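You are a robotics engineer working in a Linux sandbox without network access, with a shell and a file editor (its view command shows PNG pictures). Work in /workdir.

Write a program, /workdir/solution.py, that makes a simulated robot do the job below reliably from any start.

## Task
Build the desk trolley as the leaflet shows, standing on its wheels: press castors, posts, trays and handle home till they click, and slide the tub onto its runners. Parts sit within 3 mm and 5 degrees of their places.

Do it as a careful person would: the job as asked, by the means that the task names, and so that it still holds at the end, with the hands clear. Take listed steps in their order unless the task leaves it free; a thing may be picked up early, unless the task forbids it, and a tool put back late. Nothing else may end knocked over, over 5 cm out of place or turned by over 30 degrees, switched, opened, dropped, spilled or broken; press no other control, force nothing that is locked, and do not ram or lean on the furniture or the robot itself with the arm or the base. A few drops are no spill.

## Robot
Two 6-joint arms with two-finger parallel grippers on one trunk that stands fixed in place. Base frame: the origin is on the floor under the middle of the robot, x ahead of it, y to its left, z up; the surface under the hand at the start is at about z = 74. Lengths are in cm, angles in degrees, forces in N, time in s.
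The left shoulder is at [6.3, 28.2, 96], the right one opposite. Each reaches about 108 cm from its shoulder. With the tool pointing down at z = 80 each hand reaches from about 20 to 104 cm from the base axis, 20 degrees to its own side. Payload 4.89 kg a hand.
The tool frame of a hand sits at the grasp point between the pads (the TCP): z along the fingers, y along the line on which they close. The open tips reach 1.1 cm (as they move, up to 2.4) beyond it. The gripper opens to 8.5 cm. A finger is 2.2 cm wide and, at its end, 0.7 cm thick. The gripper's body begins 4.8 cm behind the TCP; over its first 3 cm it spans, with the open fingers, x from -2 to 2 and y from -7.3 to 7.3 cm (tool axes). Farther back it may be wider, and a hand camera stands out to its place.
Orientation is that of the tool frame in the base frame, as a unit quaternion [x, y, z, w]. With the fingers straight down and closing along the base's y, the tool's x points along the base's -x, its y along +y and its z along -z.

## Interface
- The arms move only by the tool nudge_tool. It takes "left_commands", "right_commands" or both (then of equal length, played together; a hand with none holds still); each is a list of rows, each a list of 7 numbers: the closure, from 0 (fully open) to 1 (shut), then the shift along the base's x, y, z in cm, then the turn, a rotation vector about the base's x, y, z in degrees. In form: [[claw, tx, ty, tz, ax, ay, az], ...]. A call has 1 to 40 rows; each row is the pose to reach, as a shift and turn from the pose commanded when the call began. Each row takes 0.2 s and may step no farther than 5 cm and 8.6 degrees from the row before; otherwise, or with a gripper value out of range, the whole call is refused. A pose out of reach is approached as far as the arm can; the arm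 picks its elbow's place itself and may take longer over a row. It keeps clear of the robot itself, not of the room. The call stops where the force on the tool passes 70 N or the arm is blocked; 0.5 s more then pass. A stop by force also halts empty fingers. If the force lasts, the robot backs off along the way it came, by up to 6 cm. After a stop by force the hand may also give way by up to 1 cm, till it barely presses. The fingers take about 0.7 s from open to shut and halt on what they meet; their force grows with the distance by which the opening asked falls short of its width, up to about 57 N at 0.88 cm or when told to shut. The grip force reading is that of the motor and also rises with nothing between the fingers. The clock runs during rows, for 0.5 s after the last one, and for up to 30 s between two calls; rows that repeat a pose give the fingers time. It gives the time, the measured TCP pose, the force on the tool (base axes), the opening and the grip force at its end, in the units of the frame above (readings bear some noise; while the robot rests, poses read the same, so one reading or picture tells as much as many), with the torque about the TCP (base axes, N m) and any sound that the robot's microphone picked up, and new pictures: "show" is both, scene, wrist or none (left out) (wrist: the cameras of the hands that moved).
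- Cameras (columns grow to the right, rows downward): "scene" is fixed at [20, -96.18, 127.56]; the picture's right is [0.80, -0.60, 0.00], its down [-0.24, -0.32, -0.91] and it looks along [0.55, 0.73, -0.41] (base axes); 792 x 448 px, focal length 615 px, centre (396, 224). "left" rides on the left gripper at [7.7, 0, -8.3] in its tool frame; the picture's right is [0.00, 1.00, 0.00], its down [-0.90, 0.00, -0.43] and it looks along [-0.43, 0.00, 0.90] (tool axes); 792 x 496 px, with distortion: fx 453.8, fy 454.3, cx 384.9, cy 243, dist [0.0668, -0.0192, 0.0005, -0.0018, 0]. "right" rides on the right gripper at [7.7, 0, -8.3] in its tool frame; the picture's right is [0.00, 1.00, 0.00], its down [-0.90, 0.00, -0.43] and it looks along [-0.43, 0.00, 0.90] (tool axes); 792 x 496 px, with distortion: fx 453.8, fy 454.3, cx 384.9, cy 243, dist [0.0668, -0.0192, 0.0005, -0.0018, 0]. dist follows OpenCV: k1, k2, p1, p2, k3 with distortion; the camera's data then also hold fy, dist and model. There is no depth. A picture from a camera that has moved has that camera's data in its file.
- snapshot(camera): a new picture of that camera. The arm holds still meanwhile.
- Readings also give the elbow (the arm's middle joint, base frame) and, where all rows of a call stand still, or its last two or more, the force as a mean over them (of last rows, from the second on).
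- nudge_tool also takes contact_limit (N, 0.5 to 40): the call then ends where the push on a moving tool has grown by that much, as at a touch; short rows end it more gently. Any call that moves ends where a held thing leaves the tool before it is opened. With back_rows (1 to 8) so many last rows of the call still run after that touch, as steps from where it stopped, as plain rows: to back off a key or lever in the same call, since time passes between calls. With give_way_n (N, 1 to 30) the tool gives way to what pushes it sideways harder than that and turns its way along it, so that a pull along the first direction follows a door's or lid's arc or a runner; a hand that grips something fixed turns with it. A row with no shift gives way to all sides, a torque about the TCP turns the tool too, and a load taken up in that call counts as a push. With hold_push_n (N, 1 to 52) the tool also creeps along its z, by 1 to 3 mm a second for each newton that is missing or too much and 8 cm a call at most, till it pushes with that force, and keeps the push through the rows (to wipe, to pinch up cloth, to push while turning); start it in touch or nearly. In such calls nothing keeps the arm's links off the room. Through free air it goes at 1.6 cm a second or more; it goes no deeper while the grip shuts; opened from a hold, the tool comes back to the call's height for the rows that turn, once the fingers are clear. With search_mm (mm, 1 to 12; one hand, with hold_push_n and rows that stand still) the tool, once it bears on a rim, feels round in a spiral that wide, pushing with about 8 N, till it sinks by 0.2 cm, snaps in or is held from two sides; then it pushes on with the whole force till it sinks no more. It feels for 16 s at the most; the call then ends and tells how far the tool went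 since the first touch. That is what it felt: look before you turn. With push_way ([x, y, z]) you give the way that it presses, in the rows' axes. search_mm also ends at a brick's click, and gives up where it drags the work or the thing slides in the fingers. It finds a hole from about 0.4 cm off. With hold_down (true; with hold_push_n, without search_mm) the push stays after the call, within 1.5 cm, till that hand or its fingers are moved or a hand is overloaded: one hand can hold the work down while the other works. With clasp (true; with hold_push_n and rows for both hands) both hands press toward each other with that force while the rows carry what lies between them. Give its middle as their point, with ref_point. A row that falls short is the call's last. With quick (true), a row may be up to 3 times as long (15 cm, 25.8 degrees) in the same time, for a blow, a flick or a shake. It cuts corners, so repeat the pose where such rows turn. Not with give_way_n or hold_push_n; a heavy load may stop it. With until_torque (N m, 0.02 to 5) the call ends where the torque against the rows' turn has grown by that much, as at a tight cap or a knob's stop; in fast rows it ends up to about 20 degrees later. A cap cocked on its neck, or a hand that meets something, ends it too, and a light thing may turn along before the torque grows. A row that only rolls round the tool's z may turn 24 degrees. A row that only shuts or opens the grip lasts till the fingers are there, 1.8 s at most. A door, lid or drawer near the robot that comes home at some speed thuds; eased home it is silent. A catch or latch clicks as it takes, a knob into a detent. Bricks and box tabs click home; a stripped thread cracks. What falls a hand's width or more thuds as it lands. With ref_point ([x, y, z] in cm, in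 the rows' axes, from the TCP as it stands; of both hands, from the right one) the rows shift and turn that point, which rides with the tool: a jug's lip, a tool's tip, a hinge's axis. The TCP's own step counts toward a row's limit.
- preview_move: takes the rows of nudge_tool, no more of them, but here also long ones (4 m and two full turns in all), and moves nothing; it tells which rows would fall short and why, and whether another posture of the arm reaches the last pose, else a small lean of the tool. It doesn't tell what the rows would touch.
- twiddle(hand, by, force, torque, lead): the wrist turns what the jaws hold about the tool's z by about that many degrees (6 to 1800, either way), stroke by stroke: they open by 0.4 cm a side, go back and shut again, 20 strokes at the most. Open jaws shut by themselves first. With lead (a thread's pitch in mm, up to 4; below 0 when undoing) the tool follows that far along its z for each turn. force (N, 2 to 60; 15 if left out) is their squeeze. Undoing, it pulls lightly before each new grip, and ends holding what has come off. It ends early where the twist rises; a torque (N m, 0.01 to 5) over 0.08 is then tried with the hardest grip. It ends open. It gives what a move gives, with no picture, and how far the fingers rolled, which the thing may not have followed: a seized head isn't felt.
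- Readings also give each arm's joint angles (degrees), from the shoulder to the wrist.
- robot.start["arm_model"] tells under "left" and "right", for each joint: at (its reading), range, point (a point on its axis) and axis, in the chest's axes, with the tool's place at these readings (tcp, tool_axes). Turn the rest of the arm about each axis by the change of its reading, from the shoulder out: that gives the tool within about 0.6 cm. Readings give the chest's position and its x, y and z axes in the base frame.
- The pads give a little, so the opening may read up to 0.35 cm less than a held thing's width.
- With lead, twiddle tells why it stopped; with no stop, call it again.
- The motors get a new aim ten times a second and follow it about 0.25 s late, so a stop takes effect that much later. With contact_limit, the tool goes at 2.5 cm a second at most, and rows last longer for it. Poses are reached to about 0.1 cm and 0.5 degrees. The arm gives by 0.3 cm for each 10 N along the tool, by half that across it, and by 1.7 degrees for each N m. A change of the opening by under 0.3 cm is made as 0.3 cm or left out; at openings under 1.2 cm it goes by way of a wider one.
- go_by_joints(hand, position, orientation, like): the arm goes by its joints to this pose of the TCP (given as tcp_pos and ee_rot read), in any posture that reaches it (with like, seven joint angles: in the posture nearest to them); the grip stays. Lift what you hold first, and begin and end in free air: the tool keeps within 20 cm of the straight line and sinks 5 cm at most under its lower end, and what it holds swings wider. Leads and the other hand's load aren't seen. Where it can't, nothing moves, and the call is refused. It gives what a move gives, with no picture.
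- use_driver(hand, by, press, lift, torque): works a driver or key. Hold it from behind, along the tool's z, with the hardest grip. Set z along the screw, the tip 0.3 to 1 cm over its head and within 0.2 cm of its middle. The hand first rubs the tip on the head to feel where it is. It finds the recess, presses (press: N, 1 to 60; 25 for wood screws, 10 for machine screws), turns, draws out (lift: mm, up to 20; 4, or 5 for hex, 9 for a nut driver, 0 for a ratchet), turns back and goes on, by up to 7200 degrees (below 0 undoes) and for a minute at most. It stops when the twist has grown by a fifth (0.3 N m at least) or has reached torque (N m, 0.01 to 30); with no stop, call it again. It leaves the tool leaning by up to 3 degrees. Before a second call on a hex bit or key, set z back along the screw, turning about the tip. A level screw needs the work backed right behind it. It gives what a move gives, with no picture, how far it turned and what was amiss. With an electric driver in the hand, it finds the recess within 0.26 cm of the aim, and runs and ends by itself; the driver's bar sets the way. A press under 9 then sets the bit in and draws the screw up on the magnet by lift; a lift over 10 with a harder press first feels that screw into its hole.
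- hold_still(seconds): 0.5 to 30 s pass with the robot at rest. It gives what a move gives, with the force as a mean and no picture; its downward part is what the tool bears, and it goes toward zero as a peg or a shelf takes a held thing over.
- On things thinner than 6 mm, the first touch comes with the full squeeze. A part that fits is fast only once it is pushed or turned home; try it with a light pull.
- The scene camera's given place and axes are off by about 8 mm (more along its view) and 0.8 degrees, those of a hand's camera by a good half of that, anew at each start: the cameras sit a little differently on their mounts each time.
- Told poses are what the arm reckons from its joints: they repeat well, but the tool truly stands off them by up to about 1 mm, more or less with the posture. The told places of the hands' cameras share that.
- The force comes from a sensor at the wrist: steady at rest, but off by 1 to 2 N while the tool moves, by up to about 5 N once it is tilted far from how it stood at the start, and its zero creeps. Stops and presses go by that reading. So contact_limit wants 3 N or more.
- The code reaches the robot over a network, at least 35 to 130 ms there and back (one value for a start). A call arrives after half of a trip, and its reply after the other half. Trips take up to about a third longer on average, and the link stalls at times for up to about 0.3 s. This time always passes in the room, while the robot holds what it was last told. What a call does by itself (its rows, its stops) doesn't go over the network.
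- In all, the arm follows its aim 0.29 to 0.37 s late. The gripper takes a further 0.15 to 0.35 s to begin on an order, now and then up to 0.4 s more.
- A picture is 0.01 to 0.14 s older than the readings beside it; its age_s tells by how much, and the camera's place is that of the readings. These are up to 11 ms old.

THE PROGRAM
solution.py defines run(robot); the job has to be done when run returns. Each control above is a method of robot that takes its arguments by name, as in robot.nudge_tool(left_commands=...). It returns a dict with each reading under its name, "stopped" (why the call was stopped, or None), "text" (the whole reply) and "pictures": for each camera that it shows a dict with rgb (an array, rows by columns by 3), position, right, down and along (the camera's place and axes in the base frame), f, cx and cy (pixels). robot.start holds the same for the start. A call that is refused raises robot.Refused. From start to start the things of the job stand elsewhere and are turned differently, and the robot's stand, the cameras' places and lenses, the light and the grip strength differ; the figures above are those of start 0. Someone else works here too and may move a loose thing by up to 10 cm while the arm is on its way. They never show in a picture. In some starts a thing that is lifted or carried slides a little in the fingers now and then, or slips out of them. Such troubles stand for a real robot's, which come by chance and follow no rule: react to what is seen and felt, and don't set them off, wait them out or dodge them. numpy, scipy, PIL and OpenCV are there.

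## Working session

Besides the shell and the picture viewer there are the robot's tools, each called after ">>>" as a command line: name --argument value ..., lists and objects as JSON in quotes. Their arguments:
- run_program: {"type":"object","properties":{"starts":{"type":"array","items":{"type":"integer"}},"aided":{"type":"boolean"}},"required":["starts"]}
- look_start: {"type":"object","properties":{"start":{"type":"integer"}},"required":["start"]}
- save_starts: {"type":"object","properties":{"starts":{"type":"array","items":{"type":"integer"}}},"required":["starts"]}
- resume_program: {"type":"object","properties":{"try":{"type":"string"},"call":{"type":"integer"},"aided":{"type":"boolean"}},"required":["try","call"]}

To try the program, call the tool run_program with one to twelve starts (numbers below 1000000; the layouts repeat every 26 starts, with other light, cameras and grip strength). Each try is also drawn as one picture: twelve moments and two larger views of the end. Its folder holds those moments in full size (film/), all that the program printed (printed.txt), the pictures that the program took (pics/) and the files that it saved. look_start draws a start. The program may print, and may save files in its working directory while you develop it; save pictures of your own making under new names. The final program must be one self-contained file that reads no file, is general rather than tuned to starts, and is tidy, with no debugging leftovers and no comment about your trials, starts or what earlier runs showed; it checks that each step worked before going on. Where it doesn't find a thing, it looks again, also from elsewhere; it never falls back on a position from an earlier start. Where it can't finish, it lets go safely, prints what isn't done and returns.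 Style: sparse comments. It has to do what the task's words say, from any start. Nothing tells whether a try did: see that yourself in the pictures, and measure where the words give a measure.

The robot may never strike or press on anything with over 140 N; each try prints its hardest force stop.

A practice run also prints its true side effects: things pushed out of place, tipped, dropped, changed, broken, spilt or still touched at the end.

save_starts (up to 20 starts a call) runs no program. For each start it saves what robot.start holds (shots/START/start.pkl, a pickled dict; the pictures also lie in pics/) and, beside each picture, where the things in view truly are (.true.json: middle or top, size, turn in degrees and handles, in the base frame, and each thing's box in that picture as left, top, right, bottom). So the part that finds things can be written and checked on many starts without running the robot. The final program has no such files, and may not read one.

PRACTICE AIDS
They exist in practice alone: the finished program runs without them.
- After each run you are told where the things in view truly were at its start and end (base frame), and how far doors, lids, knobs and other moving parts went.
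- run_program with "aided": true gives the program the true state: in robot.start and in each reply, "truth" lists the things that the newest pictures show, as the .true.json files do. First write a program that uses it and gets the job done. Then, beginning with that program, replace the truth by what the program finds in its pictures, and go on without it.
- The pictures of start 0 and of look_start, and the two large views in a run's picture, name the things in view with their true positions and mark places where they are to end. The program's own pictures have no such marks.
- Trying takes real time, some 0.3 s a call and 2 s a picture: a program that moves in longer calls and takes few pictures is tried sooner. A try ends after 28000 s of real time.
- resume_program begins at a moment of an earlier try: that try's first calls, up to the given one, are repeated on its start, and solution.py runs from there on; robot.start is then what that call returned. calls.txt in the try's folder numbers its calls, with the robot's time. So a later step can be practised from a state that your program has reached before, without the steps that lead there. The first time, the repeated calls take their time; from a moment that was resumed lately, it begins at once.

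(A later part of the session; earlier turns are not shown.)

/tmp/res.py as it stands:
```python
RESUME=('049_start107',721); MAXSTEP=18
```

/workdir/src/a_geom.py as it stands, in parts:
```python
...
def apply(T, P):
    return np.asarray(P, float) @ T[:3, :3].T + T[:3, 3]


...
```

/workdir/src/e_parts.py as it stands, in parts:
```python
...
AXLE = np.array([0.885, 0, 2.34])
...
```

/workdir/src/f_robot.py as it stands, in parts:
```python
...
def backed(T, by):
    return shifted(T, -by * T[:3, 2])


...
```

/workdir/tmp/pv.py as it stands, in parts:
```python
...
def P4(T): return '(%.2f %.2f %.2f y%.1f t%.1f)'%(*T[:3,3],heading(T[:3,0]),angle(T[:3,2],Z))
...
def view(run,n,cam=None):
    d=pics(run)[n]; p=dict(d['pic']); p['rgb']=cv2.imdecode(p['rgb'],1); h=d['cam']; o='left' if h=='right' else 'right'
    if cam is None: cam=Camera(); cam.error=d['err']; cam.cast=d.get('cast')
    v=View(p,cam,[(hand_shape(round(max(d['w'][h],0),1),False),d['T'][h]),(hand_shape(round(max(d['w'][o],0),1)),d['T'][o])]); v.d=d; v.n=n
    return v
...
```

```bash
cd /workdir; sed -n 1,270p src/j_job.py
```

```text
# ---------------------------------------------------------------- the job

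HARDEST = 52
DEPTH = 1.1
TOP = pose(None, 2 * TIER * Z)
HANDLE_SEAT = shifted(TOP, (CORNERS[0, 0], 0, RIM))
TUB_HOME = shifted(TOP, -(TUB_HANGS + TUB_RIM) * Z)
BAR_GRASPS = bar_grasps((0, 15, -15, 30, -30, 45, -45), (0, 20, -20, 35, -35), (0, 1.5, -1.5), (1.0, 1.7))
END_GRASPS = wall_grasps((WALL / 2 - WALL_X, 0, 2 * TIER + 1.4), X)


def holding_grasps(side):
    """For the hand that steadies the trolley: by a long wall of its top, by its end or by its handle."""
    walls = [grasp for x in (0, 2.5, -2.5, 5, -5)
             for grasp in wall_grasps((x, side[1] * (WALL_Y - WALL / 2), 2 * TIER + 1.4), Y, abs(x) / 25)]
    bar = [Grasp(HANDLE_SEAT @ grasp.T, grasp.width, grasp.opening, grasp.cost + 0.6) for grasp in BAR_GRASPS]
    return walls + END_GRASPS + bar


def both_ways(seat):
    return [(0.0, seat @ flat(0, 0, 0, yaw)) for yaw in (0, 180)]


class Builder(Handler):
    """Puts the trolley together. A seat is a part's pose in the trolley's axes, once it is home."""

    def __init__(self, robot):
        super().__init__(robot)
        self.tub, self.tub_off = None, 0.0
        self.unloaded = np.zeros(3)

    def goals(self, seats):
        return [(cost, self.trolley.T @ seat) for cost, seat in seats]

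    def fetch(self, name, seats, grasps=None, avoid=()):
        """Takes up a loose part so that it can go into one of the seats; gives the arm and that seat."""
        if not self.parts(name):
            raise Trouble(f"no {name} is in view")
        plan_for = lambda thing, *skip: self.choose(thing, grasps or GRASPS[name], self.goals(seats), None, avoid, skip)
        thing = min(self.parts(name), key=lambda thing: getattr(plan_for(thing), "cost", 100 - bool(self.any_grasp(thing))))
        for _ in range(4):
            self.inspect(thing)
            plan = plan_for(thing)
            if plan:
                self.pick(plan.arm, thing, plan.grasp)
                if plan.grasp.swings:
                    plan.arm.hold, plan.arm.swing = inv(plan.hold), -19.0
                return plan.arm, seats[plan.goal][1]
            plan = self.any_grasp(thing)
            if not plan:
                self.make_room(thing)
                continue
            self.pick(plan.arm, thing, plan.grasp)
            if name == "handle":
                if not self.choose(thing, grasps, self.goals(seats), [self.other(plan.arm)], held=True):
                    plan = self.hand_over(plan.arm, GRASPS[name])
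                plan = self.hand_over(plan.arm, grasps, self.goals(seats))
                return plan.arm, seats[plan.goal][1]
            self.put_aside(plan.arm, serves=lambda T: getattr(plan_for(new_part(name, T), thing), "cost", np.inf) < 4)
        raise Trouble(f"the {name} can't be gripped as it has to be")

    def any_grasp(self, thing, skip=(), extra=()):
        """A grasp with which the thing can also be put down again."""
        apron = Thing("apron", Shape().box((self.table.edge - 8, -99, TABLE - 1), (self.table.edge, 99, TABLE), 0), np.eye(4))
        return self.choose(thing, GRASPS[thing.name], extra=[apron, *extra], skip=skip)

    def make_room(self, thing):
        """Moves a neighbour that keeps the fingers from the thing."""
        near = [other for other in self.parts() + [self.trolley] * (not self.upright) if other is not thing]
        near = sorted(near, key=lambda other: room_for(thing, [thing.T], [other], 9)[0])[:3]
        zone = Thing("zone", Shape().box(thing.bounds[0] - 1.5, thing.bounds[1] + 1.5), thing.T)
        for skip in [[other] for other in near] + [near[:2], near]:
            freed = lambda *moved: getattr(self.any_grasp(thing, skip, moved), "cost", np.inf) < 3
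            for other in skip if freed() else ():
                if other is self.trolley:
                    return self.drag(self.way_off(thing))
                if self.any_grasp(other):
                    return self.clear_away(other, zone, lambda T: freed(new_part(other.name, T)))
        raise Trouble(f"the {thing.name} can't be gripped where it lies")

    def clear_away(self, part, zone, serves=None):
        self.inspect(part)
        plan = self.any_grasp(part)
        if not plan:
            raise Trouble(f"the {part.name} is in the way")
        self.pick(plan.arm, part, plan.grasp)
        self.put_aside(plan.arm, [zone], serves)

    def tool_for(self, arm, seat):
        return self.trolley.T @ seat @ inv(arm.hold)

    def bring(self, arm, seat, offset, spots=(0.3 * Z,)):
        """Holds the load off its seat by offset, with the load and the trolley measured there."""
        self.travel(arm, shifted(self.tool_for(arm, seat), offset + 1.2 * unit(offset)))
        for _ in range(3):
            before = self.tool_for(arm, seat)
            self.measure(arm, (self.trolley.T @ seat)[:3, 3] + spots, 1 if arm.load.name in ("castor", "post") else 2)
            if not self.settle(arm, shifted(self.tool_for(arm, seat), offset), 5):
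                break
            far, bent = apart(before, self.tool_for(arm, seat))
            if far < 0.5 and bent < 3:
                return
        raise Trouble(f"the {arm.load.name} didn't come to its place")

    def insert(self, arm, seat):
        """Lowers the load into its seat as far as it goes freely; gives the tool's pose for when it is home."""
        for _ in range(4):
            self.bring(arm, seat, (DEPTH + 1.0) * Z)
            self.unloaded, self.snapped = arm.force, False
            if (self.thread if arm.grasp.swings else self.probe)(arm, seat):
                return self.tool_for(arm, seat)
            self.shift(arm, 1.5 * Z)
            wedged = (arm.force - self.unloaded)[2] < -1.4
            if wedged:
                self.slide(arm, shifted(self.tool_for(arm, seat), 0.15 * Z), 0.3, 12)
                return self.tool_for(arm, seat)
        raise Trouble(f"the {arm.load.name} doesn't go into its place")

    def thread(self, arm, seat):
        """Sets the tip of a hanging castor in its hole, then brings the stem upright."""
        goal, home = self.tool_for(arm, seat), self.trolley.T @ seat
        tip = apply(home @ about_axle(arm.swing), -STEM * Z) - apply(home, -STEM * Z)
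        self.settle(arm, shifted(goal, (DEPTH + 0.4) * Z - tip))
        for by in ((DEPTH - 0.2) * Z - tip, (DEPTH - 0.4) * Z, 0.15 * Z):
            if not self.slide(arm, shifted(goal, by), 0.3, 5):
                break
        return arm.T[2, 3] - goal[2, 3] < 0.5

    def probe(self, arm, seat):
        """Dips the load into its seat; where it meets the rim, again a little aside. Wide parts tilt, so they get less push."""
        goal, first = self.tool_for(arm, seat), self.random.uniform(0, 360)
        low, entered, step = (0.3, 1.02, 0.14) if arm.load.name == "post" else (0.65, 0.9, 0.09)
        for aside in [0 * X] + [turn(Z, first + 60 * k) @ (step * X) for k in range(6)]:
            over, dipped = (shifted(goal, aside + height * Z) for height in (DEPTH + 0.45, low))
            up = shifted(arm.aim, max(over[2, 3] - arm.aim[2, 3], 0) * Z)
            self.follow(arm, [up, up, over, over, *straight(over, dipped, 0.2), dipped], contact_limit=20)
            if arm.T[2, 3] - goal[2, 3] < entered:
                if arm.load.name != "post":
                    self.slide(arm, shifted(goal, aside + 0.15 * Z), 0.2, 8)
                return True
        return False

    def press(self, arm, floor, way=-Z):
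        """Pushes on step by step till a click is heard, but not below floor; tells whether it was."""
        for _ in range(14):
            if self.snapped or (arm.force - self.unloaded)[2] > HARDEST or arm.T[2, 3] < floor:
                break
            self.shift(arm, 0.35 * way)
        self.relax(arm)
        return self.snapped

    def poke(self, thing, point):
        """Presses a point of a seated part with the shut fingertips."""
        plan = self.choose(thing, touches(point, 0.0))
        if not plan:
            raise Trouble(f"the {thing.name} can't be reached to press it")
        arm = plan.arm
        self.approach(arm, thing, plan.grasp, [0.2, 0.2, 0.05, 0.1, 0.1, 1])
        self.unloaded, self.snapped = arm.force, False
        done = self.press(arm, arm.T[2, 3] - 1.6)
        self.shift(arm, 6 * Z)
        if not done:
            raise Trouble(f"the {thing.name} didn't click home")

    def attach(self, thing, seat):
        shape = Shape().add(self.trolley.shape, np.zeros(3))
        if thing.name == "castor":
            shape.add(SWIVEL, seat[:3, 3] - SWIVEL.rods[0][1])
            self.wheel_seats.append(seat)
        else:
            shape.add(thing.shape, seat[:3, 3])
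        if thing.name == "top":
            self.trolley.T = self.trolley.T @ pose(seat[:3, :3])
        self.trolley.reshape(shape)
        self.things.remove(thing)
        self.wanted[thing.name] -= 1

    def check_seated(self, arm, thing, seat):
        """Looks whether a part that has been let go of lies in its seat."""
        P = apply(thing.T, thing.core[::1 + len(thing.core) // 12])
        views = [self.watch(self.other(arm), P, thing)]
        views.append(self.watch(arm, P, thing, [views[0].eye]))
        self.trolley.T = self.levelled(self.trolley.T)
        fits = register(views, [thing.fit([0.3, 0.3, 0.3, 4, 4, 2]), self.trolley.fit(STANDING)])
        thing.T, self.trolley.T = (fit.T for fit in fits)
        corners = CORNERS[:2] * (0, 1, 0) if thing.name == "handle" else CORNERS
        off = np.linalg.norm(apply(thing.T, corners) - apply(self.trolley.T @ seat, corners), axis=1).max()
        if min(fit.score for fit in fits) < TRUSTED or off > 1.15:
            raise Trouble(f"the {thing.name} doesn't lie in its seat")

    def mount_castor(self, corner):
        outward = heading(np.sign(corner))
        seats = [(abs(by) / 60, flat(*corner[:2], -STUB, outward + by) @ UPSIDE_DOWN) for by in range(-165, 181, 15)]
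        arm, seat = self.fetch("castor", seats)
        for _ in range(3):
            goal = self.insert(arm, seat)
            if self.press(arm, goal[2, 3] - 0.35):
                castor = arm.load
                self.let_go(arm)
                return self.attach(castor, seat)
            self.shift(arm, 3 * Z)
        raise Trouble("the castor didn't click home")

    def mount_post(self, corner, tier):
        arm, seat = self.fetch("post", [(0.0, flat(*corner[:2], tier * TIER + RIM, spin)) for spin in range(0, 360, 15)])
        post = arm.load
        done = self.press(arm, self.insert(arm, seat)[2, 3] - 0.5)
        self.let_go(arm)
        if not done:
            post.T = self.trolley.T @ seat
            self.poke(post, POST * Z)
        self.attach(post, seat)

    def mount_tray(self, name, tier):
        seats = both_ways(pose(None, tier * TIER * Z))
        if name == "top":
            seats = [(2.0 * ((self.trolley.T @ seat)[1, 0] > 0), seat) for _, seat in seats]
        arm, seat = self.fetch(name, seats)
        tray = arm.load
        self.insert(arm, seat)
        self.relax(arm)
        self.let_go(arm)
        self.check_seated(arm, tray, seat)
        self.poke(tray, FLOOR * Z)
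        self.attach(tray, seat)

    def steady(self, arm, grasps, avoid):
        """Takes hold of the trolley's top, clear of what the other arm is going to do; follows how that shifts it."""
        plan = self.choose(self.trolley, grasps, arms=[arm], extra=avoid)
        if not plan:
            raise Trouble("the trolley can't be held")
        seen = lambda: adjust([self.look(arm)], [self.trolley.fit(LYING)], FINE, others=bodies(self.things, self.trolley)).T
        measured = self.trolley.T
        self.approach(arm, self.trolley, plan.grasp, STANDING)
        self.trolley.T = before = seen()
        self.close(arm, self.trolley, plan.grasp)
        self.trolley.T = seen() @ inv(before) @ (measured if apart(measured, before)[0] < 0.6 else before)

    def mount_handle(self):
        arm, seat = self.fetch("handle", [(0.0, HANDLE_SEAT)], BAR_GRASPS)
        handle = arm.load
        self.insert(arm, seat)
        self.relax(arm)
        self.let_go(arm)
        self.check_seated(arm, handle, seat)
        outward = self.trolley.T[:3, 0]
        arm = self.left if outward[1] > 0 else self.right
        for inward in (0.4, 0.25, 0.55):
            plan = self.choose(handle, bar_grasps((0, 15), (10, 0, -10, 25), (0,), (1.0,)), arms=[arm])
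            if not plan:
                break
            if not self.other(arm).grasp:
                self.steady(self.other(arm), END_GRASPS, arm.things(handle.T @ plan.grasp.T, 3.4))
            self.seize(arm, handle, plan.grasp, [0.3, 0.3, 0.1, 2, 2, 1])
            self.unloaded, self.snapped = arm.force, False
            start = arm.aim
            done = self.press(arm, arm.T[2, 3] - 1.0, -Z - inward * outward)
            self.slide(arm, start)
            self.let_go(arm)
            if done:
                self.let_go(self.other(arm))
                return self.attach(handle, seat)
        raise Trouble("the handle didn't click home")

    def enter(self, arm, seat, out):
        """Slides the tub's flange into the runners, one corner ahead for more play; tells whether they bear it."""
        goal, axes = self.tool_for(arm, seat), self.trolley.T[:3, :3]
        square = shifted(goal, 7.2 * axes @ out)
        skew = swung(square, turn(Z, -5 * out[1]), apply(self.trolley.T, 6.6 * X + 6.2 * out))
        stops = [shifted(T, axes @ (x * X - depth * out)) for T, x, depth in
```

```bash
cd /workdir; sed -n 271,520p src/j_job.py; cat dev/rec.py dev/r.sh dev/b.sh
```

```text
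                 ((skew, -0.25, -1.1), (skew, -0.25, 0.55), (skew, 0.2, 0.55), (square, 0.2, 0.6), (square, 0, 1.2))]
        self.settle(arm, stops[0], 5)
        if not (all(self.slide(arm, T, 0.25, 4) for T in stops[1:]) and self.slide(arm, goal, 0.8, 8)):
            return False
        self.pause()
        self.unloaded = arm.force
        for _ in range(5):
            self.shift(arm, -0.2 * Z)
            self.pause()
            if (arm.force - self.unloaded)[2] > 1.2:
                return self.slide(arm, shifted(goal, -0.3 * Z))
        self.slide(arm, goal)
        return False

    def hang_tub(self):
        """Slides the tub onto its runners as far as the fingers can hold it."""
        out = Y * -np.sign(self.trolley.T[0, 1])
        away = lambda by: by * self.trolley.T[:3, :3] @ out
        plan = self.choose(self.trolley, holding_grasps(-out), arms=[self.left])
        avoid = [Thing(thing.name, thing.shape, shifted(thing.T, away(by) - 3 * Y)) for by in (0, -10)
                 for thing in (self.left.things(self.trolley.T @ plan.grasp.T, 3.0) if plan else ())]
        arm, seat = self.fetch("tub", both_ways(shifted(TUB_HOME, 5.2 * out + 0.25 * Z)), avoid=avoid)
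        tub, holder = arm.load, self.other(arm)
        grip = arm.T[:3, 3] + 1.2 * arm.T[:3, 2]
        arm.hold = inv(arm.T) @ swung(tub.T, turn(np.cross(Z, tub.middle - grip), TUB_SAG), grip)
        for _ in range(2):  # held by its thin rim, the tub sags slowly till it comes to rest
            self.pause(24)
        mouth = [x * self.trolley.T[:3, 0] + away(2) + z * Z for x in (-9, 9) for z in (-5, 5)]
        for _ in range(4):
            self.bring(arm, seat, away(9.0), mouth)
            self.steady(holder, holding_grasps(-out), arm.things(self.tool_for(arm, seat), 3.0) + arm.things())
            if self.enter(arm, seat, out):
                break
            self.shift(arm, away(9.5 - (arm.T - self.tool_for(arm, seat))[:3, 3] @ away(1)), 1.0)
            self.let_go(holder)
        else:
            raise Trouble("the tub doesn't go onto its runners")
        arm.grasp = Grasp(arm.grasp.T, WALL, 1.8)
        self.let_go(arm)
        self.tub, self.tub_off = tub, 5.2 * out[1]
        tub.name, self.wanted["tub"] = "hanging tub", 0

    def locate_tub(self, arm):
        """Finds how far the tub hangs from the middle of its runners."""
        tub, views = self.tub, []
        tub.T = self.trolley.T @ shifted(TUB_HOME, self.tub_off * Y)
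        front = -5.9 * np.sign(tub.T[0, 1])
        P, ahead = apply(tub.T, [(x, front, z) for x in (-5.9, 5.9) for z in (0.5, 3.3)]), apply(tub.T, 6 * front * Y)
        for _ in range(2):
            views.append(self.watch(arm, P, tub, [ahead] + [view.eye for view in views], (64, 75, 84), (24, 30, 36)))
        self.trolley.T = refit(views, self.trolley.fit(STANDING), [tub.body]).T
        tub.T = self.trolley.T @ shifted(TUB_HOME, self.tub_off * Y)
        sliding = Fit(tub_shape(0.1), tub.T, [0.03, 0.5, 0.03, 0.1, 0.1, 0.2], axes=tub.T[:3, :3])
        fits = register(views, [sliding, self.trolley.fit(STANDING)], pinned=0)
        if min(fit.score for fit in fits) < TRUSTED:
            raise Trouble("the tub doesn't hang on its runners")
        tub.T, self.trolley.T = (fit.T for fit in fits)
        self.tub_off = (inv(self.trolley.T) @ tub.T)[1, 3]

    def push_tub(self):
        """Pushes the tub to the middle of its runners with the fingertips, while the other hand holds the trolley."""
        free = [arm for arm in self.arms if not arm.grasp]
        arm = min(free, key=lambda arm: math.dist(arm.T[:3, 3], self.tub.middle))
        for _ in range(5):
            self.locate_tub(arm)
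            if abs(self.tub_off) < 0.26:
                self.tub = None
                return
            way = -np.sign(self.tub_off) * Y
            along = self.trolley.T[:3, :3] @ way
            for tool in nudges(way):
                end = self.trolley.T @ shifted(TUB_HOME, -0.05 * way) @ tool
                start = shifted(end, -(abs(self.tub_off) + 2.5) * along)
                if self.clearance(arm, straight(start, end, 1.0), self.around(arm, [self.tub]), 4.5).min() > 0.2:
                    break
            else:
                raise Trouble("the tub can't be reached to push it")
            if not self.other(arm).grasp:
                self.steady(self.other(arm), holding_grasps(way), arm.things(start, 4.5) + arm.things(end, 4.5))
            self.spread(arm, 4.5)
            self.travel(arm, start)
            self.settle(arm, start)
            self.slide(arm, end, 0.4, 8)
            self.pause()
            self.tub_off = -way[1] * min((end - arm.T)[:3, 3] @ along + 0.05, abs(self.tub_off))
            self.tub.T = self.trolley.T @ shifted(TUB_HOME, self.tub_off * Y)
            self.shift(arm, -4 * along, 2.0)
        raise Trouble("the tub is not in the middle of its runners")

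    def sites(self, depths):
        """Places for the trolley to stand on, so far from the table's edge; the first depth is the best."""
        y = self.trolley.T[1, 3]
        sites = [(abs(dx - depths[0]) / 5 + abs(dy) / 20 + abs(yaw) / 25, flat(self.table.edge + dx, y + dy, TABLE + WHEELS_HIGH, end + yaw))
                 for dx in depths for dy in (0, -3, 3, -6, 6, -10, 10) for yaw in (0, 10, -10, 20, -20) for end in (90, -90)]
        room = room_for(self.trolley, [T for _, T in sites], self.things[1:], 4)
        return [(cost + (4 - gap) / 3, T) for (cost, T), gap in zip(sites, room) if gap > 0.8]

    def way_off(self, thing):
        """A short free way for the base that takes it off the thing."""
        start, others, ways = self.trolley.T, self.things[1:], []
        least = min(room_for(self.trolley, [start], others)[0], 0.5) - 0.05
        for far, way in itertools.product((2, 3.5, 5, 7), range(0, 360, 15)):
            path = straight(start, shifted(start, turn(Z, way) @ (far * X)), 1.0)
            if path[-1][0, 3] > self.table.edge + 10 and room_for(self.trolley, path, others, 1).min() > least:
                gaps = [room_for(self.trolley, path[-1:], things, 4)[0] for things in ([thing], self.parts())]
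                ways.append((gaps[0] + gaps[1] / 2 - far / 10, path))
        if not ways:
            raise Trouble("the base is hemmed in")
        return max(ways, key=lambda way: way[0])[1]

    def way_to_edge(self, things):
        """The freest way for the base to where a long side overhangs the table's edge."""
        start, ways = self.trolley.T, []
        square = turn(Z, -wrap(heading(start[:3, 0]) - 90, 180)) @ start[:3, :3]
        for dy, first in itertools.product((0, 1, -1, 2, -2, 4, -4, 6, -6, 9, -9), (0, 0.5, 1)):
            end = pose(square, (self.table.edge + WALL_Y - 3.5, start[1, 3] + dy, start[2, 3]))
            via = pose(square, start[:3, 3] + first * dy * Y)
            path = [T for a, b in ((start, via), (via, end)) for T in straight(a, b, 1.0)]
            ways.append((min(room_for(self.trolley, path[1:], things).min(), 1.5) - abs(dy) / 40, path))
        return max(ways, key=lambda way: way[0])

    def drag(self, path):
        """Moves the upturned base under the open fingertips."""
        plan = self.choose(self.trolley, touches(np.zeros(3), 6.0, Z), [(0.0, path[-1])])
        if not plan:
            raise Trouble("the base can't be reached to move it")
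        arm = plan.arm
        self.approach(arm, self.trolley, plan.grasp, STANDING)
        self.unloaded = arm.force
        for _ in range(8):
            if (arm.force - self.unloaded)[2] < 7:
                self.shift(arm, -0.25 * Z if (arm.force - self.unloaded)[2] > 2 else -0.4 * Z)
        hold = inv(self.trolley.T) @ arm.aim
        self.follow(arm, [shifted(T, (self.trolley.T - T)[2, 3] * Z) @ hold for T in path + path[-1:]])
        self.trolley.T = arm.aim @ inv(hold)
        self.shift(arm, 7 * Z)
        self.locate_trolley(arm)

    def drag_to_edge(self):
        """Clears the base's way, and what the trolley is going to stand in front of, and drags it."""
        path = self.way_to_edge(self.holders + self.parts("shelf", "top", "tub"))[1]
        y = path[-1][1, 3]
        lane = Thing("lane", Shape().box((self.table.edge, y - 13, TABLE), (self.table.edge + 60, y + 13, TABLE + 9)), np.eye(4))
        for part in self.parts():
            if room_for(self.trolley, path, [part]).min() < 0.8 or lane.distance(part.middle[None])[0] < 0:
                self.clear_away(part, lane)
        self.drag(self.way_to_edge(self.things[1:])[1])

    def carry_base(self, grasps, depths):
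        sites = self.sites(depths)
        plan = sites and self.choose(self.trolley, grasps, sites)
        if plan:
            self.pick(plan.arm, self.trolley, plan.grasp)
            self.set_down(plan.arm, sites[plan.goal][1])
            self.locate_trolley(plan.arm)
        return plan

    def turn_over(self):
        """Stands the base on its wheels, well back from the table's edge."""
        for _ in range(4):
            if not self.upright and not self.carry_base(GRASPS["base"], (13, 12, 11)):
                self.drag_to_edge()
        if not self.upright:
            raise Trouble("the base can't be turned over")
        if self.trolley.T[0, 3] < self.table.edge + 15:
            self.carry_base(GRASPS["shelf"], (19, 17, 21))

    def recover(self):
        """Frees the hands, and looks at everything afresh."""
        for arm in self.arms:
            if arm.grasp and not arm.load:
                self.let_go(arm)
        for arm in self.arms:
            if arm.load:
                views, corners = [], apply(self.trolley.T, CORNERS)
                with contextlib.suppress(Trouble):
                    for _ in range(3):
                        views.append(self.watch(self.other(arm), corners, self.trolley, [view.eye for view in views],
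                                                (20, 35, 50), (42, 48)))
                    self.find_trolley(views)
                self.put_aside(arm)
        self.take_stock(self.sweep(3))

    def persist(self, step, *args):
        for left in range(5, -1, -1):
            try:
                if left < 5:
                    self.recover()
                return step(*args)
            except Trouble as trouble:
                print(f"{trouble}; {'looking again' if left else 'giving up'}")
                if not left:
                    raise

    def far_first(self):
        return sorted(CORNERS, key=lambda corner: -math.dist(apply(self.trolley.T, corner), self.left.shoulder))

    def build(self):
        self.calibrate()
        for corner in self.far_first():
            self.persist(self.mount_castor, corner)
        self.persist(self.turn_over)
        for tier, tray in enumerate(("shelf", "top")):
            for corner in self.far_first():
                self.persist(self.mount_post, corner, tier)
            self.persist(self.mount_tray, tray, tier + 1)
        self.persist(self.mount_handle)
        self.persist(self.hang_tub)
        self.persist(self.push_tub)

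    def withdraw(self):
        """Lets go of everything, and takes the hands away."""
        for arm in sorted(self.arms, key=lambda arm: arm.load is None):
            try:
                if arm.load:
                    self.put_aside(arm)
            except Trouble:
                self.slide(arm, shifted(arm.aim, (TABLE - arm.load.corners()[:, 2].min()) * Z), 0.5, 5)
            if arm.grasp:
                self.let_go(arm)
        for arm in self.arms:
            with contextlib.suppress(Trouble):
                self.park(arm)

    def undone(self):
        return [f"{count} x {name}" for name, count in self.wanted.items() if count] + ["pushing the tub in"] * bool(self.tub)


def run(robot):
    builder = Builder(robot)
    try:
        builder.build()
    except Trouble:
        print("Not done:", ", ".join(builder.undone()))
    else:
        print("The trolley is built.")
    with contextlib.suppress(Trouble):
        builder.withdraw()
import pickle, time, traceback
MAXCALL=MAXSTEP=1e9; WATCH=(); VERBOSE=JOINTS=0; SEEN=set(); PICS=[]; LOG=open('log.txt','w'); CALLS=[0]
def P4(T): return '(%.2f %.2f %.2f y%.1f t%.1f)'%(*T[:3,3],heading(T[:3,0]),angle(T[:3,2],Z))
def log(*a): print(f'[{CALLS[0]} p{len(PICS)} {time.process_time():.0f}s]',*a,file=LOG,flush=True)
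class Done(BaseException): pass
T0=time.time()
class Spy:
    def __init__(s,r): s.r=r; s.start=r.start; s.Refused=r.Refused
    def __getattr__(s,k):
        f=getattr(s.r,k)
        def g(**kw):
            if CALLS[0]>=MAXCALL: raise Done
            CALLS[0]+=1; r=f(**kw); s.last=r
            if VERBOSE and k!='snapshot': log(k,{a:(len(v),np.round(v[-1],1).tolist()) if 'comm' in a else v for a,v in kw.items()},r['text'][:VERBOSE].replace('\n',' | '))
            for h,sd in (('left',1),('right',-1)):
                if h+'_commands' in kw:
                    qr=np.delete(np.array(r[h+'_joint angles']),2); qm=joints(sd,[pose(Rotation.from_quat(r[h+'_ee_rot']).as_matrix(),r[h+'_tcp_pos'])])[0]
                    if np.abs(qr-qm).max()>6 or JOINTS: log('   JOINTS',h,qr.round(0),'model',qm.round(0),np.round(r[h+'_tcp_pos'],1),len(kw[h+'_commands']),'t',r['t'],r['text'].split('\n')[0][:150]*(not r['text'].startswith('t:')))
            if r.get('stopped'): h='left' if 'left_commands' in kw else 'right'; log('   STOP',r['stopped'].replace('stopped in ','').replace('the force on the tool changed by as much as was asked','touch')[:31],r[h+'_tcp_pos'],r[h+'_ft_force'])
            for l in r['text'].split('\n')[:3]:
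                if k=='nudge_tool' and not r.get('stopped') and not l.startswith(('t:','left_','right_','heard')) and l not in SEEN: SEEN.add(l); log('   TEXT',l[:200])
            for l in r['text'].split('\n'):
                if l.startswith('heard'): log('  ',l)
            return r
        return g
_look=Mover.look
def look(self,arm):
    v=_look(self,arm); p=dict(self.robot.last['pictures'][arm.name]); p['rgb']=cv2.imencode('.png',p['rgb'],[cv2.IMWRITE_PNG_COMPRESSION,1])[1]
    v.n=len(PICS)
    if WATCH:
        tr=self.robot.last.get('truth') or []
        log('     truth',arm.name,[(t['name'][:12],t.get('centre'),t.get('yaw'),t.get('tilt')) for t in tr if any(w in t['name'] for w in WATCH)])
    PICS.append(dict(pic=p,cam=arm.name,T={a.name:a.T for a in self.arms},w={a.name:a.width for a in self.arms},err=arm.camera.error,cast=arm.camera.cast,things=[(t.name,t.T) for t in self.things],wanted=dict(self.wanted),call=CALLS[0],fits=[])); return v
Mover.look=look
_adjust=adjust
def adjust(views,fits,*a,**k):
    r=_adjust(views,fits,*a,**k); LAST[:]=[views,fits]; return r
LAST=[[],[]]
_refit=refit; _register=register
def refit(views,*a,**k):
    r=_refit(views,*a,**k); LAST[:]=[views,[r]]; return r
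def register(views,*a,**k):
    r=_register(views,*a,**k); LAST[:]=[views,r]; return r
def keep():
    for v in LAST[0]: PICS[v.n]['fits']+=[(f.shape.__dict__,f.T,f.score) for f in LAST[1]]
    return 'pics',[v.n for v in LAST[0]],'scores',[round(float(f.score),2) for f in LAST[1]]
def show(x):
    if isinstance(x,Arm): return x.name
    if isinstance(x,Thing): return x.name+(P4(x.T) if x.T is not None else '')
    if isinstance(x,np.ndarray): return P4(x) if x.shape==(4,4) else str(x.round(2)) if x.size<5 else ''
    if isinstance(x,Grasp): return f'G(w{x.width:.1f} o{x.opening} c{x.cost:.2f})'
    if isinstance(x,Plan): return f'Plan({x.cost:.2f} {x.arm.name} {show(x.grasp)})'
    if isinstance(x,(str,int,bool,float,type(None),np.bool_)): return str(x)
    return ''
def traced(name,after=None,before=True):
    f=getattr(Builder,name)
    def g(self,*a,**k):
        if before: log(name,*map(show,a))
        try: r=f(self,*a,**k)
        except Trouble as t:
            if not getattr(t,'told',0): t.told=1; log('!!',name,t,*(keep() if LAST else ()))
            raise
        if after: log('  ',name,'->',*after(self,r,*a))
        return r
    setattr(Builder,name,g)
for n in 'mount_castor mount_post mount_tray mount_handle hang_tub push_tub turn_over carry_base drag_to_edge drag make_room clear_away recover put_aside hand_over steady poke set_down fetch persist'.split(): traced(n,before=n not in('fetch','persist'))
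traced('take_stock',lambda s,r,*a:[show(t) for t in s.things[2:] if t.name!='holder' and not (t.name=='post' and t.T[2,2]>0.99)]+[len(s.holders),len(s.parts('post'))],False)
traced('steady',lambda s,r,*a:[show(s.trolley),*keep()],False)
traced('inspect',lambda s,r,t:[show(t),*keep()],False)
traced('approach',lambda s,r,arm,t,g,sp:[arm.name,show(t),show(g),'tool',P4(arm.T),*keep()],False)
traced('close',lambda s,r,arm,*a:[arm.width],False)
traced('measure',lambda s,r,arm,*a:[show(arm.load),show(s.trolley),'hold',np.round(arm.hold[:3,3],2),'swing %.1f'%arm.swing if arm.grasp.swings else '',*keep()],False)
traced('check_seated',lambda s,r,arm,t,seat:[P4(inv(s.trolley.T@seat)@t.T),*keep()],False)
traced('locate_tub',lambda s,r,*a:[P4(inv(s.trolley.T@TUB_HOME)@s.tub.T),show(s.trolley),*keep()],False)
traced('locate_trolley',lambda s,r,*a:[show(s.trolley),*keep()],False)
traced('insert',lambda s,r,arm,*a:[(arm.T[:3,3]-r[:3,3]).round(2),(arm.force-s.unloaded).round(1),'tool',P4(arm.T)],False)
_follow=Builder.follow
def follow(self,arm,poses,**k):
    r=_follow(self,arm,poses,**k)
    if k.get('contact_limit')==20: log('   dip',(arm.T[:3,3]-poses[-1][:3,3]+(0,0,.3 if arm.load.name=='post' else .65)).round(2),(arm.force-self.unloaded).round(1))
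    return r
Builder.follow=follow
_relax=Builder.relax
def relax(self,arm):
    log('   relax',P4(arm.T),(arm.force-getattr(self,'unloaded',0)).round(1),self.snapped); _relax(self,arm)
Builder.relax=relax
_travel=Builder.travel
def travel(self,arm,goal,*a):
    A=arm.aim
    try: _travel(self,arm,goal,*a)
    except Trouble: log('   travel',arm.name,P4(A),'->',P4(goal),self.clearance(arm,[A,goal]).round(2),'other',P4(self.other(arm).T)); STATES['t%d'%CALLS[0]]=dump(self),goal; raise
    if apart(arm.T,goal)[0]>0.3 or apart(arm.T,goal)[1]>1.5: log('   SHORT',arm.name,P4(A),'->',P4(goal),'at',P4(arm.T),'other',P4(self.other(arm).T))
Builder.travel=travel
STATES={}; STEP=[0]; RESUME=None
def dump(s):
    return dict(more=dict(wheel_seats=list(s.wheel_seats),tub_off=s.tub_off),grasps=[a.grasp and a.grasp.__dict__.copy() for a in s.arms],step=STEP[0],wanted=dict(s.wanted),things=[{k:(dict(v.__dict__) if k=='shape' else v) for k,v in t.__dict__.items() if k!='crate'} for t in s.things],
                arms=[(a.camera.error,a.camera.cast,a.claw,a.T,a.width) for a in s.arms])
def restore(s,d):
    s.wanted=dict(d['wanted']); s.things=[]
    for t in d['things']:
        sh=Shape(); sh.__dict__.update(t['shape']); sh.tubes=[k if len(k)==6 else (*k,np.zeros(3)) for k in sh.tubes]; th=Thing(t['name'],sh); th.__dict__.update({k:v for k,v in t.items() if k!='shape'}); s.things.append(th)
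        if th.name in SHAPES: th.reshape(SHAPES[th.name])
    s.table,s.leaflet,s.trolley=s.things[:3]; s.holders=s.parts('holder'); s.__dict__.update(d.get('more',{})); s.tub=(s.parts('hanging tub') or [None])[0]
    for a,g in zip(s.arms,d.get('grasps',[])): a.grasp=g and Grasp(g['T'],g['width'],g['opening'])
    for a,(e,c,claw,T,w) in zip(s.arms,d['arms']): a.camera.error,a.camera.cast,a.claw,a.T,a.aim,a.width=e,c,claw,T,T,w
_persist=Builder.persist; _calibrate=Builder.calibrate; SKIP=[0]
def persist(self,step,*a):
    STEP[0]+=1
    if STEP[0]<SKIP[0]: return
    STATES[CALLS[0]]=dump(self); log('== step',STEP[0],'wall %.0f'%(time.time()-T0))
    if STEP[0]>MAXSTEP: raise Done
    return _persist(self,step,*a)
def calibrate(self):
    if not RESUME: return _calibrate(self)
    d=pickle.load(open(f'/workdir/runs/{RESUME[0]}/states.pkl','rb'))[RESUME[1]]; restore(self,d); SKIP[0]=d['step']; CALLS[0]=RESUME[1]
Builder.persist=persist; Builder.calibrate=calibrate
_run=run
def run(robot):
    if 'left_tcp_pos' not in robot.start: robot.start=robot.hold_still(seconds=0.5)
    try: _run(Spy(robot))
    except Done: pass
    except Exception: log(traceback.format_exc()); print(traceback.format_exc()[-600:])
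    finally: log('end'); pickle.dump(PICS,open('pics.pkl','wb')); pickle.dump(STATES,open('states.pkl','wb'))
#!/bin/bash
# build for resume: r.sh RUN CALL ['python statements']
cd /workdir; echo "RESUME=('$(basename runs/$1*)',$2); $3" > /tmp/res.py; dev/b.sh dev/rec.py /tmp/res.py
#!/bin/bash
# dev build: all of src plus the given extra files
cd /workdir; python3 - "$@" <<'PY'
import sys,glob
parts=[open(f).read().strip('\n') for f in sorted(glob.glob('src/[a-z]_*.py'))+sys.argv[1:]]
open('solution.py','w').write('\n\n\n'.join(parts)+'\n')
PY
python3 -m py_compile solution.py && rm -rf __pycache__
```

```bash
cd /workdir; cut -c1-260 runs/049_start128/log.txt | head -90
```

```text
[55 p26 46s]    take_stock -> base(76.52 -1.55 76.59 y90.1 t180.0) shelf(89.68 28.21 74.02 y133.8 t0.0) top(85.40 -31.33 75.12 y-92.7 t0.0) tub(65.15 -46.60 73.96 y5.6 t0.0) handle(67.57 20.58 75.95 y-87.0 t0.3) castor(65.61 -5.24 75.01 y-72.8 t51.8) castor(62
[55 p26 46s] == step 1 wall 301
[55 p26 46s] mount_castor [-9.2  5.7  0. ]
[62 p29 62s]    inspect -> castor(59.18 -4.28 75.06 y-74.1 t51.6) pics [26, 28, 27] scores [0.64]
[70 p30 63s]    approach -> left castor(59.20 -4.22 75.03 y-74.6 t51.8) G(w2.7 o4.2 c0.60) tool (59.37 -5.36 77.77 y103.1 t147.7) pics [29] scores [0.71]
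[72 p30 63s]    close -> 2.73
[80 p32 64s]    measure -> castor(82.16 -10.80 81.09 y-45.6 t0.5) base(76.54 -1.57 76.59 y90.1 t179.9) hold [ 1.78 -0.05  4.19] swing -16.1 pics [30, 31] scores [0.72, 0.79]
[89 p32 64s]    insert -> [0.02 0.03 0.15] [ 0.2 -0.1  1. ] tool (82.18 -10.60 82.60 y136.1 t154.9)
[93 p32 64s]    heard: snap
[93 p32 64s]    relax (82.22 -10.68 82.45 y135.9 t154.0) [-2.5  1.  19.7] True
[96 p32 64s] == step 2 wall 413
[96 p32 64s] mount_castor [9.2 5.7 0. ]
[104 p35 77s]    inspect -> castor(70.55 -31.72 74.89 y97.0 t65.4) pics [34, 33, 32] scores [0.66]
[111 p36 77s]    approach -> right castor(70.47 -31.75 74.95 y97.0 t65.2) G(w3.1 o4.6 c1.00) tool (67.90 -31.35 77.15 y-174.5 t159.2) pics [35] scores [0.78]
[113 p36 77s]    close -> 3.37
[121 p38 79s]    measure -> castor(82.35 7.53 81.18 y15.4 t1.9) base(76.59 -1.62 76.63 y90.5 t180.0) hold [-1.7  -0.83  2.85]  pics [36, 37] scores [0.78, 0.68]
[125 p38 79s]    dip [0.   0.03 0.64] [0.1 0.3 0.4]
[126 p38 79s]    insert -> [-0.01  0.03  0.19] [-0.4 -0.1  0.5] tool (83.27 7.03 81.33 y104.3 t133.7)
[129 p38 79s]    heard: snap
[129 p38 79s]    relax (83.28 7.01 81.18 y105.0 t133.3) [-4.8 -1.6 17.1] True
[132 p38 79s] == step 3 wall 490
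[132 p38 79s] mount_castor [-9.2 -5.7  0. ]
[140 p41 94s]    inspect -> castor(65.53 -5.19 75.09 y-75.8 t53.6) pics [40, 38, 39] scores [0.67]
[147 p42 99s]    STOP row 6 (left hand): touch; the c [65.33, -4.41, 76.67] [0.0, -0.9, 1.7]
[148 p42 99s] !! approach the fingers didn't get to the castor pics [41] scores [0.74]
[148 p42 99s] recover
[176 p54 116s]    take_stock -> base(76.49 -1.55 76.59 y90.5 t179.9) shelf(89.68 28.22 74.04 y133.7 t0.0) top(85.39 -31.38 75.10 y-92.7 t0.0) tub(65.13 -46.63 73.97 y5.6 t0.0) handle(67.59 20.54 75.93 y-87.0 t0.3) castor(62.60 -10.84 75.05 y83.9 t50.8) castor(
[176 p54 116s] mount_castor [-9.2 -5.7  0. ]
[185 p57 137s]    inspect -> castor(62.58 -10.81 75.05 y87.9 t52.2) pics [55, 54] scores [0.14]
[193 p58 140s]    approach -> left castor(62.73 -10.85 75.04 y87.5 t52.0) G(w1.4 o2.4 c1.62) tool (62.78 -11.39 76.57 y-92.8 t176.7) pics [57] scores [0.75]
[195 p58 140s]    close -> 1.47
[196 p58 140s] put_aside left
[196 p58 141s] !! put_aside there is no free spot for the castor pics [57] scores [0.75]
[196 p58 141s] recover
[202 p61 142s] put_aside left
[202 p61 142s] !! put_aside there is no free spot for the castor pics [60, 59, 58] scores [0.87]
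[202 p61 142s] recover
[208 p64 143s] put_aside left
[208 p64 144s] !! put_aside there is no free spot for the castor pics [61, 62, 63] scores [0.84]
[208 p64 144s] recover
[214 p67 144s] put_aside left
[214 p67 145s] !! put_aside there is no free spot for the castor pics [66, 65, 64] scores [0.86]
[214 p67 145s] recover
[220 p70 145s] put_aside left
[220 p70 146s] !! put_aside there is no free spot for the castor pics [67, 69, 68] scores [0.84]
[220 p70 146s] put_aside left
[220 p70 147s] !! put_aside there is no free spot for the castor pics [67, 69, 68] scores [0.84]
[225 p70 147s] end
```

```bash
cd /workdir; cat tmp/pv.py; cat tmp/d3.py; cat tmp/dry.py
```

```text
#!/usr/bin/env python3
"""pv.py RUN n n n [-k zoom] [-c cols] [-raw] [-z size]: logged pictures with their fits -> tmp/a.png"""
import sys; sys.path.insert(0,'/workdir/tmp')
from dv import *
load_src('abcdefghij',globals())
def P4(T): return '(%.2f %.2f %.2f y%.1f t%.1f)'%(*T[:3,3],heading(T[:3,0]),angle(T[:3,2],Z))
def mkshape(d):
    s=Shape(); s.__dict__.update(d); s.tubes=[t if len(t)==6 else (*t,np.zeros(3)) for t in s.tubes]; return s
_c={}
def pics(run):
    if run not in _c: _c[run]=pickle.load(open((glob.glob(f'/workdir/runs/{run}/pics.pkl')+glob.glob(f'/workdir/runs/{run}*/pics.pkl'))[0],'rb'))
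    return _c[run]
def view(run,n,cam=None):
    d=pics(run)[n]; p=dict(d['pic']); p['rgb']=cv2.imdecode(p['rgb'],1); h=d['cam']; o='left' if h=='right' else 'right'
    if cam is None: cam=Camera(); cam.error=d['err']; cam.cast=d.get('cast')
    v=View(p,cam,[(hand_shape(round(max(d['w'][h],0),1),False),d['T'][h]),(hand_shape(round(max(d['w'][o],0),1)),d['T'][o])]); v.d=d; v.n=n
    return v
def states(run): return pickle.load(open((glob.glob(f'/workdir/runs/{run}/states.pkl')+glob.glob(f'/workdir/runs/{run}*/states.pkl'))[0],'rb'))
def builder(run,call):
    class R: pass
    d=pickle.load(open(f'/workdir/tmp/states/{run}.pkl','rb')) if call is None else states(run)[call]
    s=Builder.__new__(Builder); s.left,s.right=s.arms=[Arm(h) for h in HANDS]; s.random=np.random.default_rng(1); s.snapped=False
    s.wanted=dict(d['wanted']); s.things=[]
    for t in d['things']:
        th=Thing(t['name'],mkshape(t['shape'])); th.__dict__.update({k:v for k,v in t.items() if k!='shape'}); s.things.append(th)
    s.table,s.leaflet,s.trolley=s.things[:3]; s.holders=s.parts('holder'); s.wheel_seats=[]; s.tub_off=0; s.unloaded=np.zeros(3); s.__dict__.update(d.get('more',{})); s.tub=(s.parts('hanging tub') or [None])[0]
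    for a,(e,c,claw,T,w) in zip(s.arms,d['arms']): a.camera.error,a.camera.cast,a.claw,a.T,a.aim,a.width=e,c,claw,T,T,w
    return s
if __name__=='__main__':
    a=sys.argv[1:]; opt=lambda k,d: float(a.pop(a.index(k)+1)) if k in a else d
    k,c,z,sc=opt('-k',1),opt('-c',2),opt('-z',0),opt('-s',1); ims=[]; ns=[int(x) for x in a[1:] if x.isdigit()]
    for n in ns:
        v=view(a[0],n); fits=[] if '-raw' in a else [(mkshape(s),T) for s,T,_ in v.d['fits'][-2:]]
        mid=lambda f: apply(f[1],np.mean(f[0].bounds(),0))
        if '-lab' in a: v.image=PAL[v.label][...,::-1].astype(np.float32)/1.15
        ims.append(overlay(v,fits,k,0.15,mid((mkshape(v.d['fits'][-2:][0][0]),v.d['fits'][-2:][0][1])) if z else None,z,flip=True))
    mont(ims,int(c),'/workdir/tmp/a.png',sc,labels=ns)
from dry import *
import traceback
def go(n):
    b=dry(builder(n,None)); out=[]; t0=time.process_time()
    def pick(arm,thing,grasp,_p=b.pick): out.append(arm.name[0].upper()+('x' if thing.name=='castor' and not grasp.swings else '')); _p(arm,thing,grasp)
    b.pick=pick
    for nm,tag in (('make_room','+room'),('drag','+drag'),('put_aside','+put'),('hand_over','+pass'),('clear_away','+clr')):
        def w(*a,_f=getattr(b,nm),_t=tag,**k): out.append(_t+(':'+a[0].name[:3] if _t=='+clr' else '')); return _f(*a,**k)
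        setattr(b,nm,w)
    def travel(arm,goal,*a,_t=b.travel):
        A=arm.aim
        try: _t(arm,goal,*a)
        except Trouble: out.append(f'\n   travel {arm.name} {arm.load and arm.load.name} {P4(A)} -> {P4(goal)} {b.clearance(arm,[A,goal]).round(2)} q {joints(arm.side,[A,goal]).round(0).tolist()} other {P4(b.other(arm).T)}\n'); raise
    b.travel=travel
    def persist(step,*a):
        t=time.process_time(); out.append(' '+step.__name__.replace('mount_','')[:2])
        if os.environ.get('QUICK') and step.__name__=='mount_post': b.attach(b.parts('post')[0],flat(*a[0][:2],a[1]*TIER+RIM,0)); out.pop(); return
        try: step(*a)
        except Trouble as e:
            out.append(f'[!{e}]'); cv2.imwrite(f'/workdir/tmp/fail_{n}.png',__import__('plan').plan_img(b,label=n))
            for arm in b.arms: arm.grasp=arm.load=None
            raise
        if time.process_time()-t>6: out.append('(%.0fs)'%(time.process_time()-t))
        if step.__name__=='turn_over': out.append('<%.0f,%.0f,%.0f>'%(b.trolley.T[0,3]-b.table.edge,b.trolley.T[1,3],heading(b.trolley.T[:3,0])))
    b.persist=persist; b.calibrate=lambda: None
    try: b.build(); b.withdraw()
    except Trouble: pass
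    except Exception: out.append(traceback.format_exc()[-500:])
    print(n,''.join(out),b.robot.calls,'%.0fs'%(time.process_time()-t0),flush=True)
if __name__=='__main__':
    import multiprocessing as mp
    mp.Pool(2).map(go,sys.argv[1:] or sorted([f[:-4] for f in os.listdir('states')],key=int),1)
"""Planning-only robot: moves as told, sees everything as believed."""
from pv import *
import pv, time
G=pv.__dict__
class Fake:
    Refused=KeyError
    def __init__(s,b): s.b=b; s.calls=0; s.rows=0; s.st={a.name:[a.T.copy(),a.width] for a in b.arms}
    def reply(s):
        r=dict(text='heard: snap',stopped=None); s.calls+=1
        for h,(T,w) in s.st.items():
            r[h+'_ee_rot']=Rotation.from_matrix(T[:3,:3]).as_quat(); r[h+'_tcp_pos']=T[:3,3]; r[h+'_ft_force']=[0,0,0]; r[h+'_grip_width']=w
        return r
    def hold_still(s,**k): return s.reply()
    def nudge_tool(s,**k):
        for a in s.b.arms:
            if a.name+'_commands' in k:
                rows=np.array(k[a.name+'_commands']); row=rows[-1]; T=s.st[a.name][0]; s.rows+=len(rows)
                assert np.linalg.norm(np.diff(np.vstack([np.zeros(7),rows]),axis=0)[:,1:4],axis=1).max()<5
                s.st[a.name]=[pose(Rotation.from_rotvec(np.radians(row[4:])).as_matrix()@T[:3,:3],T[:3,3]+row[1:4]),a.grasp.width if a.grasp and row[0]==1 else 8.5*(1-row[0])]
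        return s.reply()
class V:
    def __init__(s,arm): s.eye=(arm.T@LENS)[:3,3]; s.camera=arm.camera
def fake_adjust(views,fits,*a,**k):
    for f in fits: f.score=1
    return fits[0]
G['confirm']=lambda *a,**k: True
G['adjust']=fake_adjust
G['fit_loose']=lambda views,thing,*a: fake_adjust(views,[thing.fit(LOOSE)])
Mover.look=lambda s,arm: V(arm)
def dry(b): b.robot=Fake(b); return b
G['refit']=lambda views,fit,*a,**k: fake_adjust(views,[fit])
G['register']=lambda views,fits,*a,**k: (fake_adjust(views,fits),fits)[1]
Looker.inspect_castors=lambda *a: None
```

```bash
cd /workdir/tmp; sed -n 1,400p ../runs/049_start128/calls.txt | sed -n 143,150p | cut -c1-400; cat > /tmp/q.py <<'E'
from pv import *
v=view('049_start128',41); d=v.d
print({k:P4(T) for k,T in d['T'].items()},d['w'])
for n,T in d['things']:
    if n in('castor','base'): print(n,P4(T))
T=d['T']['left']; print(T.round(2))
for s,Tf,sc in d['fits']: print(P4(Tf),sc, apply(Tf,AXLE))
T2=backed(T,-6); print(P4(T2))
E
PYTHONPATH=. python3 /tmp/q.py; python3 pv.py 049_start128 41 -k 2 -c 1
```

```text
143 308.1 s snapshot
144 309.7 s nudge_tool
145 310.8 s nudge_tool
146 311.9 s nudge_tool
147 314.5 s nudge_tool
148 315.8 s nudge_tool
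149 319.3 s nudge_tool
150 321.2 s nudge_toolTraceback (most recent call last):
  File "/tmp/q.py", line 1, in <module>
    from pv import *
  File "/workdir/tmp/pv.py", line 4, in <module>
    from dv import *
  File "/workdir/tmp/dv.py", line 3, in <module>
    from mont import mont
  File "/workdir/tmp/mont.py", line 1, in <module>
    import sys,cv2,numpy as np
ModuleNotFoundError: No module named 'cv2'
```

```bash
cd /workdir/tmp; echo $PYTHONPATH; cp /tmp/q.py q.py; python3 q.py; python3 pv.py 049_start128 41 -k 2 -c 1
```

```text
{'left': '(65.13 -3.21 82.60 y105.0 t168.7)', 'right': '(69.44 -9.65 83.51 y-44.2 t142.4)'} {'left': 2.35, 'right': 4.6}
base (76.59 -1.62 76.63 y90.5 t180.0)
castor (65.53 -5.19 75.09 y-75.8 t53.6)
castor (62.59 -10.83 75.04 y87.8 t52.2)
[[-0.25  0.97  0.04 65.13]
 [ 0.95  0.26 -0.19 -3.21]
 [-0.2  -0.02 -0.98 82.6 ]
 [ 0.    0.    0.    1.  ]]
(65.61 -5.17 75.00 y-76.5 t53.3) 0.7388058359011096 [66.205 -7.496 75.694]
(65.34 -4.37 76.72 y105.0 t168.7)
```

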